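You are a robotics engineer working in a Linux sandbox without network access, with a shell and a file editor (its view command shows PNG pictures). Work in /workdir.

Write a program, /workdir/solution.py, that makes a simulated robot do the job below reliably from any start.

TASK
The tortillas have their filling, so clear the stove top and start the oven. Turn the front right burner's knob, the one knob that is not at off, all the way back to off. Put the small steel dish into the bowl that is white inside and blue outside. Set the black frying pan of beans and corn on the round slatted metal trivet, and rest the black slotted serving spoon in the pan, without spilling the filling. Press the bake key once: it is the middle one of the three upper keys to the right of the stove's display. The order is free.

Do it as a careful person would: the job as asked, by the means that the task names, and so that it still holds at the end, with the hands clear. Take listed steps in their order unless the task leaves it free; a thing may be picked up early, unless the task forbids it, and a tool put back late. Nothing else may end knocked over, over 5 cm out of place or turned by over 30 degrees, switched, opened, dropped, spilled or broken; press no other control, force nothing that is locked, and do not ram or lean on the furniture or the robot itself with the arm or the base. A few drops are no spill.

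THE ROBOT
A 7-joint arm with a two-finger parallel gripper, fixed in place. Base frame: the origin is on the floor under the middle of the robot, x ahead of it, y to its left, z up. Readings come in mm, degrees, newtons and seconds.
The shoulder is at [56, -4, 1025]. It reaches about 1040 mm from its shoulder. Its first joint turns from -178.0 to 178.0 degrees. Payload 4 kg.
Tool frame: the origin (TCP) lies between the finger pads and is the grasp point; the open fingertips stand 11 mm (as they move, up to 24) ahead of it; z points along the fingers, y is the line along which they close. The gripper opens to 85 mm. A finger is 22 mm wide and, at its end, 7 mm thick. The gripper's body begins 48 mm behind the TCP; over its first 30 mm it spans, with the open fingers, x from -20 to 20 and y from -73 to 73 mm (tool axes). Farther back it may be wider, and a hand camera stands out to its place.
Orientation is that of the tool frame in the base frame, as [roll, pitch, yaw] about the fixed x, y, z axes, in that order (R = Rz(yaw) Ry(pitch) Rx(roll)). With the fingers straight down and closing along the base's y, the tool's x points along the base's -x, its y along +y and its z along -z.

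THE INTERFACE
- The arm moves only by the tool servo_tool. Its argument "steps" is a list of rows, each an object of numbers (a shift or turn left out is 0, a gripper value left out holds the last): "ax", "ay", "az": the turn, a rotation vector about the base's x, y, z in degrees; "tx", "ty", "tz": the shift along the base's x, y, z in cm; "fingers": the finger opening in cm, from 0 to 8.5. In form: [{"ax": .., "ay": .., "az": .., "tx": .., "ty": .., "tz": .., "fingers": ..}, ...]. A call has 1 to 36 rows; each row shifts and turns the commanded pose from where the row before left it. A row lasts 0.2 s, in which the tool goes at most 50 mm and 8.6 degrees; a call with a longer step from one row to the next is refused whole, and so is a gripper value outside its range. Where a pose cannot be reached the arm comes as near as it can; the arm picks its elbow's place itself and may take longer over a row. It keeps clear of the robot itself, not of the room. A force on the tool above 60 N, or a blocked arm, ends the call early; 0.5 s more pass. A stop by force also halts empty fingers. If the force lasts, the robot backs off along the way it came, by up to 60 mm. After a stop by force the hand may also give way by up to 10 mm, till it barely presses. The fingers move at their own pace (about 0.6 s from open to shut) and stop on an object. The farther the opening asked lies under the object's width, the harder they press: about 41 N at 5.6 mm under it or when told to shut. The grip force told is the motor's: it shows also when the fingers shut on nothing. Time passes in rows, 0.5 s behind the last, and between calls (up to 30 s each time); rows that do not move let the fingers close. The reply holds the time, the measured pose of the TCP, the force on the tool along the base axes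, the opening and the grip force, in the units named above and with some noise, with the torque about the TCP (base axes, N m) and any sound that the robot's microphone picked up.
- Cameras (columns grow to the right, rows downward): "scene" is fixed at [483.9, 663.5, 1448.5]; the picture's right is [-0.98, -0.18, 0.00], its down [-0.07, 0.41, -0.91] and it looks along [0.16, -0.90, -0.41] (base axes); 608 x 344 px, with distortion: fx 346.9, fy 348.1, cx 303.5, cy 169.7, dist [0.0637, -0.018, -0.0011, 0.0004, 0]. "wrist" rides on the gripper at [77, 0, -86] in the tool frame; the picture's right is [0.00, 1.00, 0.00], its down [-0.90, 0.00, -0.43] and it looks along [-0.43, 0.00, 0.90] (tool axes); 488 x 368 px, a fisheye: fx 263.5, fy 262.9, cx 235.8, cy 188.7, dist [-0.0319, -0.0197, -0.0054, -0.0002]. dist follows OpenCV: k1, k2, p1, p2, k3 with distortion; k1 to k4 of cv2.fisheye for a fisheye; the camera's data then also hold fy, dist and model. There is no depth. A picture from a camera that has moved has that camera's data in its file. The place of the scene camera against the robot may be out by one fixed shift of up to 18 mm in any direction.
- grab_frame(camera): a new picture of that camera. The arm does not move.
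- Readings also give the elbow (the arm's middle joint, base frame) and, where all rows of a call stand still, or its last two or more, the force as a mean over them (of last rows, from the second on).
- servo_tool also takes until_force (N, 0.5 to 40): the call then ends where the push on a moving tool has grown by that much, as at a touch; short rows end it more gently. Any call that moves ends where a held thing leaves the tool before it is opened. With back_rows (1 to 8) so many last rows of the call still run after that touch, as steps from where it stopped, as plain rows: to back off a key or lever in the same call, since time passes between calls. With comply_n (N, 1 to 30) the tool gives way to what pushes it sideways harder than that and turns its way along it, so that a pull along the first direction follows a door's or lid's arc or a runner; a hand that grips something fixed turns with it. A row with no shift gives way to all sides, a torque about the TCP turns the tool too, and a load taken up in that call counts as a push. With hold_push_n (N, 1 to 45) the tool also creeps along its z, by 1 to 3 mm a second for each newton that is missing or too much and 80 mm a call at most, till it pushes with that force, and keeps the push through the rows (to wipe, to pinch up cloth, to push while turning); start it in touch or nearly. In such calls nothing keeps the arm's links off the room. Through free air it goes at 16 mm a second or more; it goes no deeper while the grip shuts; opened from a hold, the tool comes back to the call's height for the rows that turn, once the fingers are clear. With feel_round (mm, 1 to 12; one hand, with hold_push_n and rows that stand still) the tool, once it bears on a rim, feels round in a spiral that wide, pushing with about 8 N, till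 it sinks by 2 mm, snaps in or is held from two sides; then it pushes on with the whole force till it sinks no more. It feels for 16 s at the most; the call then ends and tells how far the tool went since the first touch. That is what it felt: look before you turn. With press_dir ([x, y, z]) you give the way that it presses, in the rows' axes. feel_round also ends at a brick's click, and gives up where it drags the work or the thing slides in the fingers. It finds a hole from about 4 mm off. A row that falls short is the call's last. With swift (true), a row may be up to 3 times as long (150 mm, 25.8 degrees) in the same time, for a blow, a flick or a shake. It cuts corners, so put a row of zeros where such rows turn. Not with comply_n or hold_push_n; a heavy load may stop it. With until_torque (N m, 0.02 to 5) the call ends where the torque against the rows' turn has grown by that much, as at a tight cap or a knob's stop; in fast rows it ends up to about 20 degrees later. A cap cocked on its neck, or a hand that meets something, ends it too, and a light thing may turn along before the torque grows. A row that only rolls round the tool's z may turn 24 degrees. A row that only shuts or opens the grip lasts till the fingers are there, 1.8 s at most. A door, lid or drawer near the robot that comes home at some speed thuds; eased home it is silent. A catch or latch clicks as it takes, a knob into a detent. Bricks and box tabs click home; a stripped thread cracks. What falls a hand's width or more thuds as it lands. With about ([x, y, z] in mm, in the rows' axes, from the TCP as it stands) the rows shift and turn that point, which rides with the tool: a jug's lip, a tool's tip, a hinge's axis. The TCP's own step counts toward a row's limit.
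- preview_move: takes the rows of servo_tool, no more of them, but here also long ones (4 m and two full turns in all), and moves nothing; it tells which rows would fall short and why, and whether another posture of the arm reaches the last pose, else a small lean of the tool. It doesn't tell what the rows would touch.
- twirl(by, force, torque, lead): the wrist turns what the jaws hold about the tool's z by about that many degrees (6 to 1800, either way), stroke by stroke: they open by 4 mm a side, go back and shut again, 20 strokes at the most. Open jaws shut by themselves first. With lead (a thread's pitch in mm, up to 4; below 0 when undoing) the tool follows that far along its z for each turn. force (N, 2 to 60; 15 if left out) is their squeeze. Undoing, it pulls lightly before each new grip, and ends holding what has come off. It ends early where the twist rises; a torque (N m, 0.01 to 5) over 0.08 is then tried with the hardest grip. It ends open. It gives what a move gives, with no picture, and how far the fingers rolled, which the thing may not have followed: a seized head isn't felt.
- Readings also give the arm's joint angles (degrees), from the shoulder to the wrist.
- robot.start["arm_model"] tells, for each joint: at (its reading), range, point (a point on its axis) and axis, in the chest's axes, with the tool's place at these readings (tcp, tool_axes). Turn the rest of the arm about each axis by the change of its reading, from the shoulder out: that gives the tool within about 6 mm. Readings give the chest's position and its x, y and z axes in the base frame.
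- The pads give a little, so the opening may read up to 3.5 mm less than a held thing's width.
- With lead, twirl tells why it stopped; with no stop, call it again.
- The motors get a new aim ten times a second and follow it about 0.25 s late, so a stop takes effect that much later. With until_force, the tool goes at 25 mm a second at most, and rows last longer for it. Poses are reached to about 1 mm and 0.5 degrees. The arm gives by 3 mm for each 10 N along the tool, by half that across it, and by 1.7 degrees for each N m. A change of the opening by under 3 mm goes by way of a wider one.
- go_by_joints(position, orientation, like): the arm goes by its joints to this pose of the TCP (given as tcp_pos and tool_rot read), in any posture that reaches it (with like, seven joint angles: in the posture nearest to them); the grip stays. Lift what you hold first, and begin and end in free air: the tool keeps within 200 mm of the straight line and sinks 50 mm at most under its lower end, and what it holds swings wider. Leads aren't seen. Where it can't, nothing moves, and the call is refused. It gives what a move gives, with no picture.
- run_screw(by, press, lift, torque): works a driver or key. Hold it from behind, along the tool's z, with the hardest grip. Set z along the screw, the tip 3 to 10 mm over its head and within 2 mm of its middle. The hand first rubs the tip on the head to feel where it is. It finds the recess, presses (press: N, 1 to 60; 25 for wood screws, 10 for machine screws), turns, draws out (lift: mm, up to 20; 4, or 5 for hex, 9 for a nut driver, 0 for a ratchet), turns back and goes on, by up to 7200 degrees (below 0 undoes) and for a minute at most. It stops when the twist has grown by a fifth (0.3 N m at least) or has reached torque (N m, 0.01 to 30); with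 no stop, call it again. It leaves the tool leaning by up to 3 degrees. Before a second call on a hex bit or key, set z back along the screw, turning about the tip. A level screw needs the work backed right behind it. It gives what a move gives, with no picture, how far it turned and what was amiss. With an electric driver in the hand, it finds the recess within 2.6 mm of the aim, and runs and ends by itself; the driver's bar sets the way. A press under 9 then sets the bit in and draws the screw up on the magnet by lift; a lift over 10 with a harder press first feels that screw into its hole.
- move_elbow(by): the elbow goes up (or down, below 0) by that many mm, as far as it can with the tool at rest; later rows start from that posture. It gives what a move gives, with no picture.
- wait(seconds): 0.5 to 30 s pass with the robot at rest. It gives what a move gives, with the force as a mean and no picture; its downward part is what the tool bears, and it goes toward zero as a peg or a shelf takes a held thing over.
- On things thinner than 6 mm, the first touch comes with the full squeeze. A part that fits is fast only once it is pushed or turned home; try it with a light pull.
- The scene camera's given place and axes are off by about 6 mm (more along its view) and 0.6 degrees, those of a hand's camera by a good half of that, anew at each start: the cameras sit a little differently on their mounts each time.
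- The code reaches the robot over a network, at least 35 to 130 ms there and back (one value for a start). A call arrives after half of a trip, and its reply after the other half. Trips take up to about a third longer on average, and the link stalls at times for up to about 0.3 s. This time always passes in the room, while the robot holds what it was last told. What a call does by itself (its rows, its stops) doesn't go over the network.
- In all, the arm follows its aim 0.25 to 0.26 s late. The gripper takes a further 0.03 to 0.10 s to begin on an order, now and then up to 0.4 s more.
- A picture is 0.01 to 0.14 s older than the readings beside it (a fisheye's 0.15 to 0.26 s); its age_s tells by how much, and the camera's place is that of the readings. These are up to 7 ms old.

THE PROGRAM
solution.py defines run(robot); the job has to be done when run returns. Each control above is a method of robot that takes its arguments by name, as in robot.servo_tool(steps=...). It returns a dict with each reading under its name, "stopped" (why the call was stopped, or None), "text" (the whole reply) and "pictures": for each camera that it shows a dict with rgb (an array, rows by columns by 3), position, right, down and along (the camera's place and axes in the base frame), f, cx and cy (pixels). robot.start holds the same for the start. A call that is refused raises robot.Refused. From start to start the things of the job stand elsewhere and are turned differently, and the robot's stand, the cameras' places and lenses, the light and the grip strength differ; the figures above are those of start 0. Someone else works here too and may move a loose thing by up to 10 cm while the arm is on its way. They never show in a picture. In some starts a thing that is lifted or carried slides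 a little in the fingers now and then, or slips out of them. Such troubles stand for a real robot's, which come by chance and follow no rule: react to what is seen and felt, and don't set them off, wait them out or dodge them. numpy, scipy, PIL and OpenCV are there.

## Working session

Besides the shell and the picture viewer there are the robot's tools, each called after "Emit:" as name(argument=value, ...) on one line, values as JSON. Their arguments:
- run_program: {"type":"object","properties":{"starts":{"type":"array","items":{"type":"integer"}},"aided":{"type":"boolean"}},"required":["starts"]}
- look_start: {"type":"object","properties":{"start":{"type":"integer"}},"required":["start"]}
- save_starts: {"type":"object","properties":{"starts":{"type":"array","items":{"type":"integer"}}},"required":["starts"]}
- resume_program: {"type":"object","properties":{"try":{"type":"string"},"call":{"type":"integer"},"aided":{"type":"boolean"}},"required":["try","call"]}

Start 0 reads:
clock: 0.0
tcp_pos: [294.3, -234.3, 1278.9]
tool_rot: [-179.9, 0.1, -180.0]
force: [0.6, -0.3, 1.0]
moment: [-0.01, -0.01, 0.02]
gripper_width: 85.4
grasp_force: 0.1
joint angles: [-46.0, 7.1, -1.1, 55.3, 0.1, 117.5, -135.0]
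elbow: [90.2, -40.9, 1441.3]
chest position: [-0.1, -0.0, 1024.8]
chest axes: [[1.0, -0.0002, 0.0], [0.0002, 1.0, 0.0], [0.0, 0.0, 1.0]]
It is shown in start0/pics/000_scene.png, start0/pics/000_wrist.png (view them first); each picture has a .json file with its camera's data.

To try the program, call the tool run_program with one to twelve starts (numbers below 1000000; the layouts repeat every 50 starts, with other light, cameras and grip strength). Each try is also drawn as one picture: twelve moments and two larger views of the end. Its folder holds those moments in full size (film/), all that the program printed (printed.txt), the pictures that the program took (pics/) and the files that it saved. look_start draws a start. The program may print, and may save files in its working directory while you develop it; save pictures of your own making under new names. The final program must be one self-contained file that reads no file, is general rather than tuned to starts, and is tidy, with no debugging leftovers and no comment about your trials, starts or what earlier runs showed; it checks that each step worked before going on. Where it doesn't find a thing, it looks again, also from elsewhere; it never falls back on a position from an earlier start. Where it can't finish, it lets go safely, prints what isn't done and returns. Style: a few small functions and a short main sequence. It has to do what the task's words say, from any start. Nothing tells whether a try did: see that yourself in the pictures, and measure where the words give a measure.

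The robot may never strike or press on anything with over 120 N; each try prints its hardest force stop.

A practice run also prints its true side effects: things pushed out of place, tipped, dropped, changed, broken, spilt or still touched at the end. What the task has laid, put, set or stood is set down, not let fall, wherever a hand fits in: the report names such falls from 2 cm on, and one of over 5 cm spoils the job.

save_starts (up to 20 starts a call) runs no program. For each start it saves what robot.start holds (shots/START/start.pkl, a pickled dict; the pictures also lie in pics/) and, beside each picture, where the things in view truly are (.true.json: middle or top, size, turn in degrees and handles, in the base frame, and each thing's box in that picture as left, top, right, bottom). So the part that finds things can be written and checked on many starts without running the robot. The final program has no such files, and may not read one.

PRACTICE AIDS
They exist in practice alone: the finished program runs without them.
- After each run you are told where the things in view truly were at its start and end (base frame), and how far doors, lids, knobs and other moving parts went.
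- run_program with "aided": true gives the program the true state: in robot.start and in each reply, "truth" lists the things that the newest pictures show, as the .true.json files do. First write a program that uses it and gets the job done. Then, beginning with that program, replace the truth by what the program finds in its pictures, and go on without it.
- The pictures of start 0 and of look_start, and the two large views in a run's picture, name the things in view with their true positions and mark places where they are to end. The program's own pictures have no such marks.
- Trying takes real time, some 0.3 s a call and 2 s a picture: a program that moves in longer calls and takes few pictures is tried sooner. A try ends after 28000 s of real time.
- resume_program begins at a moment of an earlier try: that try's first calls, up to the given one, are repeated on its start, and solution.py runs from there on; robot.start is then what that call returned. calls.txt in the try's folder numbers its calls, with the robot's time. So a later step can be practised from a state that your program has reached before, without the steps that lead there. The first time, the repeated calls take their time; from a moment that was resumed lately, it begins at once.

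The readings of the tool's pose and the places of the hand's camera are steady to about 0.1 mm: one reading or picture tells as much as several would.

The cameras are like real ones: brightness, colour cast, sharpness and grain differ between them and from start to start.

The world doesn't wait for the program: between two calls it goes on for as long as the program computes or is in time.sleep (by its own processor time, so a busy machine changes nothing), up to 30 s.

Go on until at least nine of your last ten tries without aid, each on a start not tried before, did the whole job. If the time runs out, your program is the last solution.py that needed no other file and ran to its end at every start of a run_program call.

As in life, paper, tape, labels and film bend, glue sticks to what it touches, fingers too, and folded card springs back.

```bash
cd /workdir; ls -laR . | head -50; cat start0/pics/*.json; nproc; free -g; python3 -V; python3 -c "import cv2, numpy, scipy; print(cv2.__version__, numpy.__version__, scipy.__version__)"; pip list 2>/dev/null
```

```text
.:
total 16
drwxr-xr-x  4 agent agent 4096 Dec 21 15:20 .
drwxr-xr-x 22 root  root  4096 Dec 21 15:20 ..
drwxr-xr-x  2 agent agent 4096 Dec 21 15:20 pics
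drwxr-xr-x  3 agent agent 4096 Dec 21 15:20 start0

./pics:
total 8
drwxr-xr-x 2 agent agent 4096 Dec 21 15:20 .
drwxr-xr-x 4 agent agent 4096 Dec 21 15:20 ..

./start0:
total 12
drwxr-xr-x 3 agent agent 4096 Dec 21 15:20 .
drwxr-xr-x 4 agent agent 4096 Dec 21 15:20 ..
drwxr-xr-x 2 agent agent 4096 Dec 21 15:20 pics

./start0/pics:
total 572
drwxr-xr-x 2 agent agent   4096 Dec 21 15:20 .
drwxr-xr-x 3 agent agent   4096 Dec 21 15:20 ..
-rw-r--r-- 1 agent agent    274 Jan  1  1970 000_scene.json
-rw-r--r-- 1 agent agent 298606 Jan  1  1970 000_scene.png
-rw-r--r-- 1 agent agent    273 Jan  1  1970 000_wrist.json
-rw-r--r-- 1 agent agent 268581 Jan  1  1970 000_wrist.png
{"position": [483.9, 663.5, 1448.5], "right": [-0.9836, -0.1802, 0.0], "down": [-0.0743, 0.4057, -0.911], "along": [0.1641, -0.8961, -0.4124], "f": 346.9, "cx": 303.5, "cy": 169.7, "fy": 348.1, "dist": [0.0637, -0.018, -0.0011, 0.0004, 0], "model": "radial", "age_s": 0.032}{"position": [217.2, -234.2, 1363.4], "right": [0.0008, 1.0, -0.002], "down": [0.9013, 0.0001, 0.4332], "along": [0.4332, -0.0022, -0.9013], "f": 263.5, "cx": 235.8, "cy": 188.7, "fy": 262.9, "dist": [-0.0319, -0.0197, -0.0054, -0.0002], "model": "fisheye", "age_s": 0.154}2
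               total        used        free      shared  buff/cache   available
Mem:               3           0           3           0           0           3
Swap:              0           0           0
Python 3.13.15
4.12.0 2.3.5 1.16.1
```

View /workdir/start0/pics/000_scene.png

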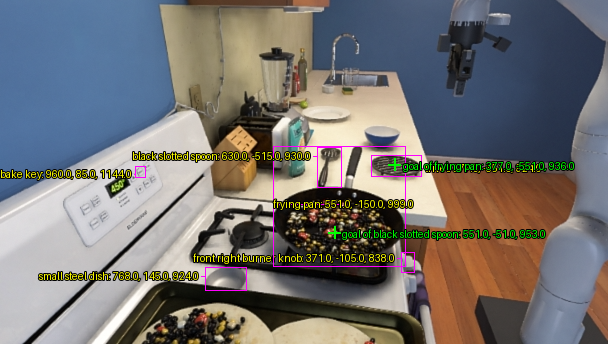

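View /workdir/start0/pics/000_wrist.png

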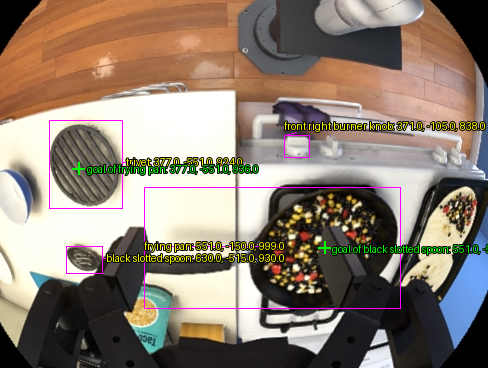

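Emit:
save_starts(starts=[0,1,2,3,4,5,6,7,8,9,10,11,12,13,14,15,16,17,18,19])

```text
shots/0: start.pkl, pics/000_scene.true.json, pics/000_wrist.true.json
shots/1: start.pkl, pics/000_scene.true.json, pics/000_wrist.true.json
shots/2: start.pkl, pics/000_scene.true.json, pics/000_wrist.true.json
shots/3: start.pkl, pics/000_scene.true.json, pics/000_wrist.true.json
shots/4: start.pkl, pics/000_scene.true.json, pics/000_wrist.true.json
shots/5: start.pkl, pics/000_scene.true.json, pics/000_wrist.true.json
shots/6: start.pkl, pics/000_scene.true.json, pics/000_wrist.true.json
shots/7: start.pkl, pics/000_scene.true.json, pics/000_wrist.true.json
shots/8: start.pkl, pics/000_scene.true.json, pics/000_wrist.true.json
shots/9: start.pkl, pics/000_scene.true.json, pics/000_wrist.true.json
shots/10: start.pkl, pics/000_scene.true.json, pics/000_wrist.true.json
shots/11: start.pkl, pics/000_scene.true.json, pics/000_wrist.true.json
shots/12: start.pkl, pics/000_scene.true.json, pics/000_wrist.true.json
shots/13: start.pkl, pics/000_scene.true.json, pics/000_wrist.true.json
shots/14: start.pkl, pics/000_scene.true.json, pics/000_wrist.true.json
shots/15: start.pkl, pics/000_scene.true.json, pics/000_wrist.true.json
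shots/16: start.pkl, pics/000_scene.true.json, pics/000_wrist.true.json
shots/17: start.pkl, pics/000_scene.true.json, pics/000_wrist.true.json
shots/18: start.pkl, pics/000_scene.true.json, pics/000_wrist.true.json
shots/19: start.pkl, pics/000_scene.true.json, pics/000_wrist.true.json
```

Emit:
look_start(start=1)

```text
clock: 0.0
tcp_pos: [344.0, 152.2, 1279.6]
tool_rot: [179.9, 0.2, -180.0]
force: [0.3, 0.1, 0.5]
moment: [0.0, 0.03, -0.01]
gripper_width: 85.1
grasp_force: 0.1
joint angles: [9.5, 6.8, -23.1, 56.0, 3.0, 117.5, 148.9]
elbow: [106.9, 2.9, 1442.8]
chest position: [0.2, 0.1, 1024.7]
chest axes: [[1.0, -0.0002, 0.0], [0.0002, 1.0, 0.0], [0.0, 0.0, 1.0]]
pictures: runs/002_start1/pics/000_scene.png, runs/002_start1/pics/000_wrist.png
```

```bash
cd /workdir; ls -R shots/0 runs; cat shots/0/pics/*.true.json; python3 -c "
import pickle
s=pickle.load(open('shots/0/start.pkl','rb'))
for k,v in s.items():
    if k!='pictures': print(k, v)
for k,v in s['pictures'].items(): print(k,{a:(b if a!='rgb' else b.shape) for a,b in v.items()})
"
```

```text
runs:
002_start1

runs/002_start1:
pics

runs/002_start1/pics:
000_scene.json
000_scene.png
000_wrist.json
000_wrist.png

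shots/0:
pics
start.pkl

shots/0/pics:
000_scene.json
000_scene.png
000_scene.true.json
000_wrist.json
000_wrist.png
000_wrist.true.json
{"time_s": 0.0, "things": [{"name": "front right burner knob", "centre": [371.0, -105.0, 838.0], "handles": [[358.0, -105.0, 839.0]], "moves": "turns", "axis": [-0.99, 0.0, 0.13], "pivot": [383.0, -105.0, 836.0], "now": 90.0, "shut_open": [0.0, 180.0], "box": [401, 252, 414, 272]}, {"name": "small steel dish", "centre": [768.0, 145.0, 924.0], "size": [86.0, 84.0, 23.0], "yaw": -164.0, "tilt": 0, "foot_top_z": [912.0, 936.0], "box": [205, 267, 246, 290]}, {"name": "frying pan", "centre": [551.0, -150.0, 999.0], "size": [514.0, 312.0, 106.0], "yaw": -90.0, "tilt": 0, "foot_top_z": [946.0, 1052.0], "handles": [[525.0, -320.0, 1035.0]], "box": [273, 146, 405, 266]}, {"name": "trivet", "centre": [377.0, -551.0, 924.0], "size": [180.0, 180.0, 18.0], "yaw": 31.0, "tilt": 0, "foot_top_z": [915.0, 933.0], "box": [371, 155, 421, 176]}, {"name": "black slotted spoon", "centre": [630.0, -515.0, 930.0], "size": [346.0, 82.0, 32.0], "yaw": -90.0, "tilt": 0, "foot_top_z": [913.0, 947.0], "handles": [[630.0, -410.0, 929.0]], "box": [317, 147, 341, 187]}, {"name": "bake key", "centre": [960.0, 85.0, 1144.0], "handles": [[959.0, 85.0, 1144.0]], "moves": "slides", "axis": [0.98, 0.0, -0.21], "now": -0.0, "shut_open": [0.0, 2.0], "box": [135, 166, 145, 177]}]}{"time_s": 0.0, "things": [{"name": "front right burner knob", "centre": [371.0, -105.0, 838.0], "handles": [[358.0, -105.0, 839.0]], "moves": "turns", "axis": [-0.99, 0.0, 0.13], "pivot": [383.0, -105.0, 836.0], "now": 90.0, "shut_open": [0.0, 180.0], "box": [284, 135, 309, 157]}, {"name": "small steel dish", "centre": [768.0, 145.0, 924.0], "size": [86.0, 84.0, 23.0], "yaw": -164.0, "tilt": 0, "foot_top_z":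 [912.0, 936.0]}, {"name": "frying pan", "centre": [551.0, -150.0, 999.0], "size": [514.0, 312.0, 106.0], "yaw": -90.0, "tilt": 0, "foot_top_z": [946.0, 1052.0], "handles": [[525.0, -320.0, 1035.0]], "box": [144, 187, 400, 308]}, {"name": "trivet", "centre": [377.0, -551.0, 924.0], "size": [180.0, 180.0, 18.0], "yaw": 31.0, "tilt": 0, "foot_top_z": [915.0, 933.0], "box": [49, 120, 122, 208]}, {"name": "black slotted spoon", "centre": [630.0, -515.0, 930.0], "size": [346.0, 82.0, 32.0], "yaw": -90.0, "tilt": 0, "foot_top_z": [913.0, 947.0], "handles": [[630.0, -410.0, 929.0]], "box": [66, 246, 102, 273]}, {"name": "bake key", "centre": [960.0, 85.0, 1144.0], "handles": [[959.0, 85.0, 1144.0]], "moves": "slides", "axis": [0.98, 0.0, -0.21], "now": -0.0, "shut_open": [0.0, 2.0]}]}stopped None
text clock: 0.0
tcp_pos: [294.3, -234.3, 1278.9]
tool_rot: [-179.9, 0.1, -180.0]
force: [0.6, -0.3, 1.0]
moment: [-0.01, -0.01, 0.02]
gripper_width: 85.4
grasp_force: 0.1
joint angles: [-46.0, 7.1, -1.1, 55.3, 0.1, 117.5, -135.0]
elbow: [90.2, -40.9, 1441.3]
chest position: [-0.1, -0.0, 1024.8]
chest axes: [[1.0, -0.0002, 0.0], [0.0002, 1.0, 0.0], [0.0, 0.0, 1.0]]
clock 0.0
tcp_pos [294.3, -234.3, 1278.9]
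tool_rot [-179.9, 0.1, -180.0]
force [0.6, -0.3, 1.0]
moment [-0.01, -0.01, 0.02]
gripper_width 85.4
grasp_force 0.1
joint angles [-46.0, 7.1, -1.1, 55.3, 0.1, 117.5, -135.0]
elbow [90.2, -40.9, 1441.3]
chest position [-0.1, -0.0, 1024.8]
chest axes [[1.0, -0.0002, 0.0], [0.0002, 1.0, 0.0], [0.0, 0.0, 1.0]]
arm_model {'at': [-46.05, 7.09, -1.08, 55.25, 0.15, 117.46, -134.96], 'range': [[-175.0, 175.0], [-126.0, 126.0], [-175.0, 175.0], [2.0, 145.0], [-175.0, 175.0], [-117.0, 117.0], [-175.0, 175.0]], 'point': [[60.0, 0.0, -128.4], [56.1, -3.7, 0.0], [69.6, -26.9, 208.8], [92.1, -41.0, 417.6], [227.0, -167.2, 514.3], [293.5, -233.5, 563.5], [294.0, -233.7, 396.0]], 'axis': [[0.0, 0.0, 1.0], [0.7199, 0.694, 0.0], [-0.0857, 0.0889, -0.9923], [0.7068, 0.7074, 0.0023], [-0.6258, 0.6268, -0.4642], [0.7077, 0.7066, 0.0001], [-0.0025, 0.0024, 1.0]], 'slides': [False, False, False, False, False, False, False], 'tcp': [294.4, -234.1, 254.0], 'tool_axes': [[-1.0, 0.0001, -0.0025], [0.0001, 1.0, -0.0024], [0.0025, -0.0024, -1.0]]}
scene {'position': array([ 483.9,  663.5, 1448.5]), 'right': array([-0.9836, -0.1802,  0.    ]), 'down': array([-0.0743,  0.4057, -0.911 ]), 'along': array([ 0.1641, -0.8961, -0.4124]), 'f': 346.9, 'cx': 303.5, 'cy': 169.7, 'fy': 348.1, 'dist': array([ 0.0637, -0.018 , -0.0011,  0.0004,  0.    ]), 'model': 'radial', 'age_s': 0.032, 'rgb': (344, 608, 3)}
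wrist {'position': array([ 217.2, -234.2, 1363.4]), 'right': array([ 8.e-04,  1.e+00, -2.e-03]), 'down': array([9.013e-01, 1.000e-04, 4.332e-01]), 'along': array([ 0.4332, -0.0022, -0.9013]), 'f': 263.5, 'cx': 235.8, 'cy': 188.7, 'fy': 262.9, 'dist': array([-0.0319, -0.0197, -0.0054, -0.0002]), 'model': 'fisheye', 'age_s': 0.154, 'rgb': (368, 488, 3)}
```

View /workdir/runs/002_start1/pics/000_scene.png

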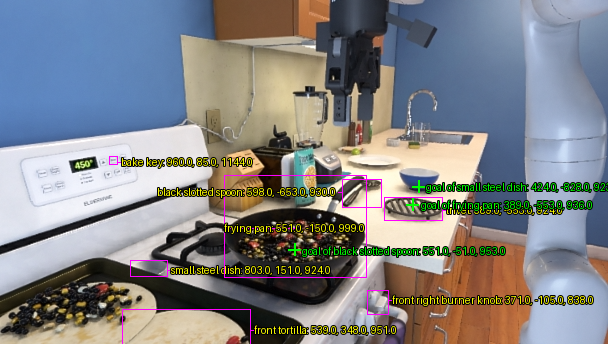

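View /workdir/runs/002_start1/pics/000_wrist.png

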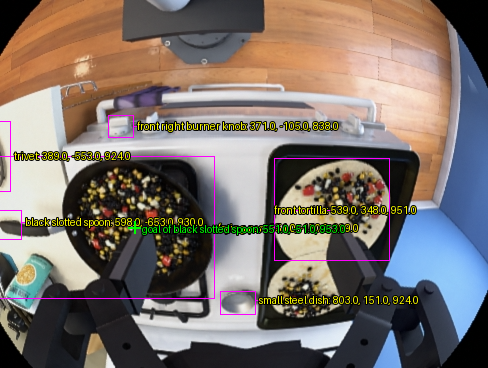

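Emit:
save_starts(starts=[20,21,22,23,24,25,26,27,28,29,30,31,32,33,34,35,36,37,38,39])

```text
shots/20: start.pkl, pics/000_scene.true.json, pics/000_wrist.true.json
shots/21: start.pkl, pics/000_scene.true.json, pics/000_wrist.true.json
shots/22: start.pkl, pics/000_scene.true.json, pics/000_wrist.true.json
shots/23: start.pkl, pics/000_scene.true.json, pics/000_wrist.true.json
shots/24: start.pkl, pics/000_scene.true.json, pics/000_wrist.true.json
shots/25: start.pkl, pics/000_scene.true.json, pics/000_wrist.true.json
shots/26: start.pkl, pics/000_scene.true.json, pics/000_wrist.true.json
shots/27: start.pkl, pics/000_scene.true.json, pics/000_wrist.true.json
shots/28: start.pkl, pics/000_scene.true.json, pics/000_wrist.true.json
shots/29: start.pkl, pics/000_scene.true.json, pics/000_wrist.true.json
shots/30: start.pkl, pics/000_scene.true.json, pics/000_wrist.true.json
shots/31: start.pkl, pics/000_scene.true.json, pics/000_wrist.true.json
shots/32: start.pkl, pics/000_scene.true.json, pics/000_wrist.true.json
shots/33: start.pkl, pics/000_scene.true.json, pics/000_wrist.true.json
shots/34: start.pkl, pics/000_scene.true.json, pics/000_wrist.true.json
shots/35: start.pkl, pics/000_scene.true.json, pics/000_wrist.true.json
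shots/36: start.pkl, pics/000_scene.true.json, pics/000_wrist.true.json
shots/37: start.pkl, pics/000_scene.true.json, pics/000_wrist.true.json
shots/38: start.pkl, pics/000_scene.true.json, pics/000_wrist.true.json
shots/39: start.pkl, pics/000_scene.true.json, pics/000_wrist.true.json
```

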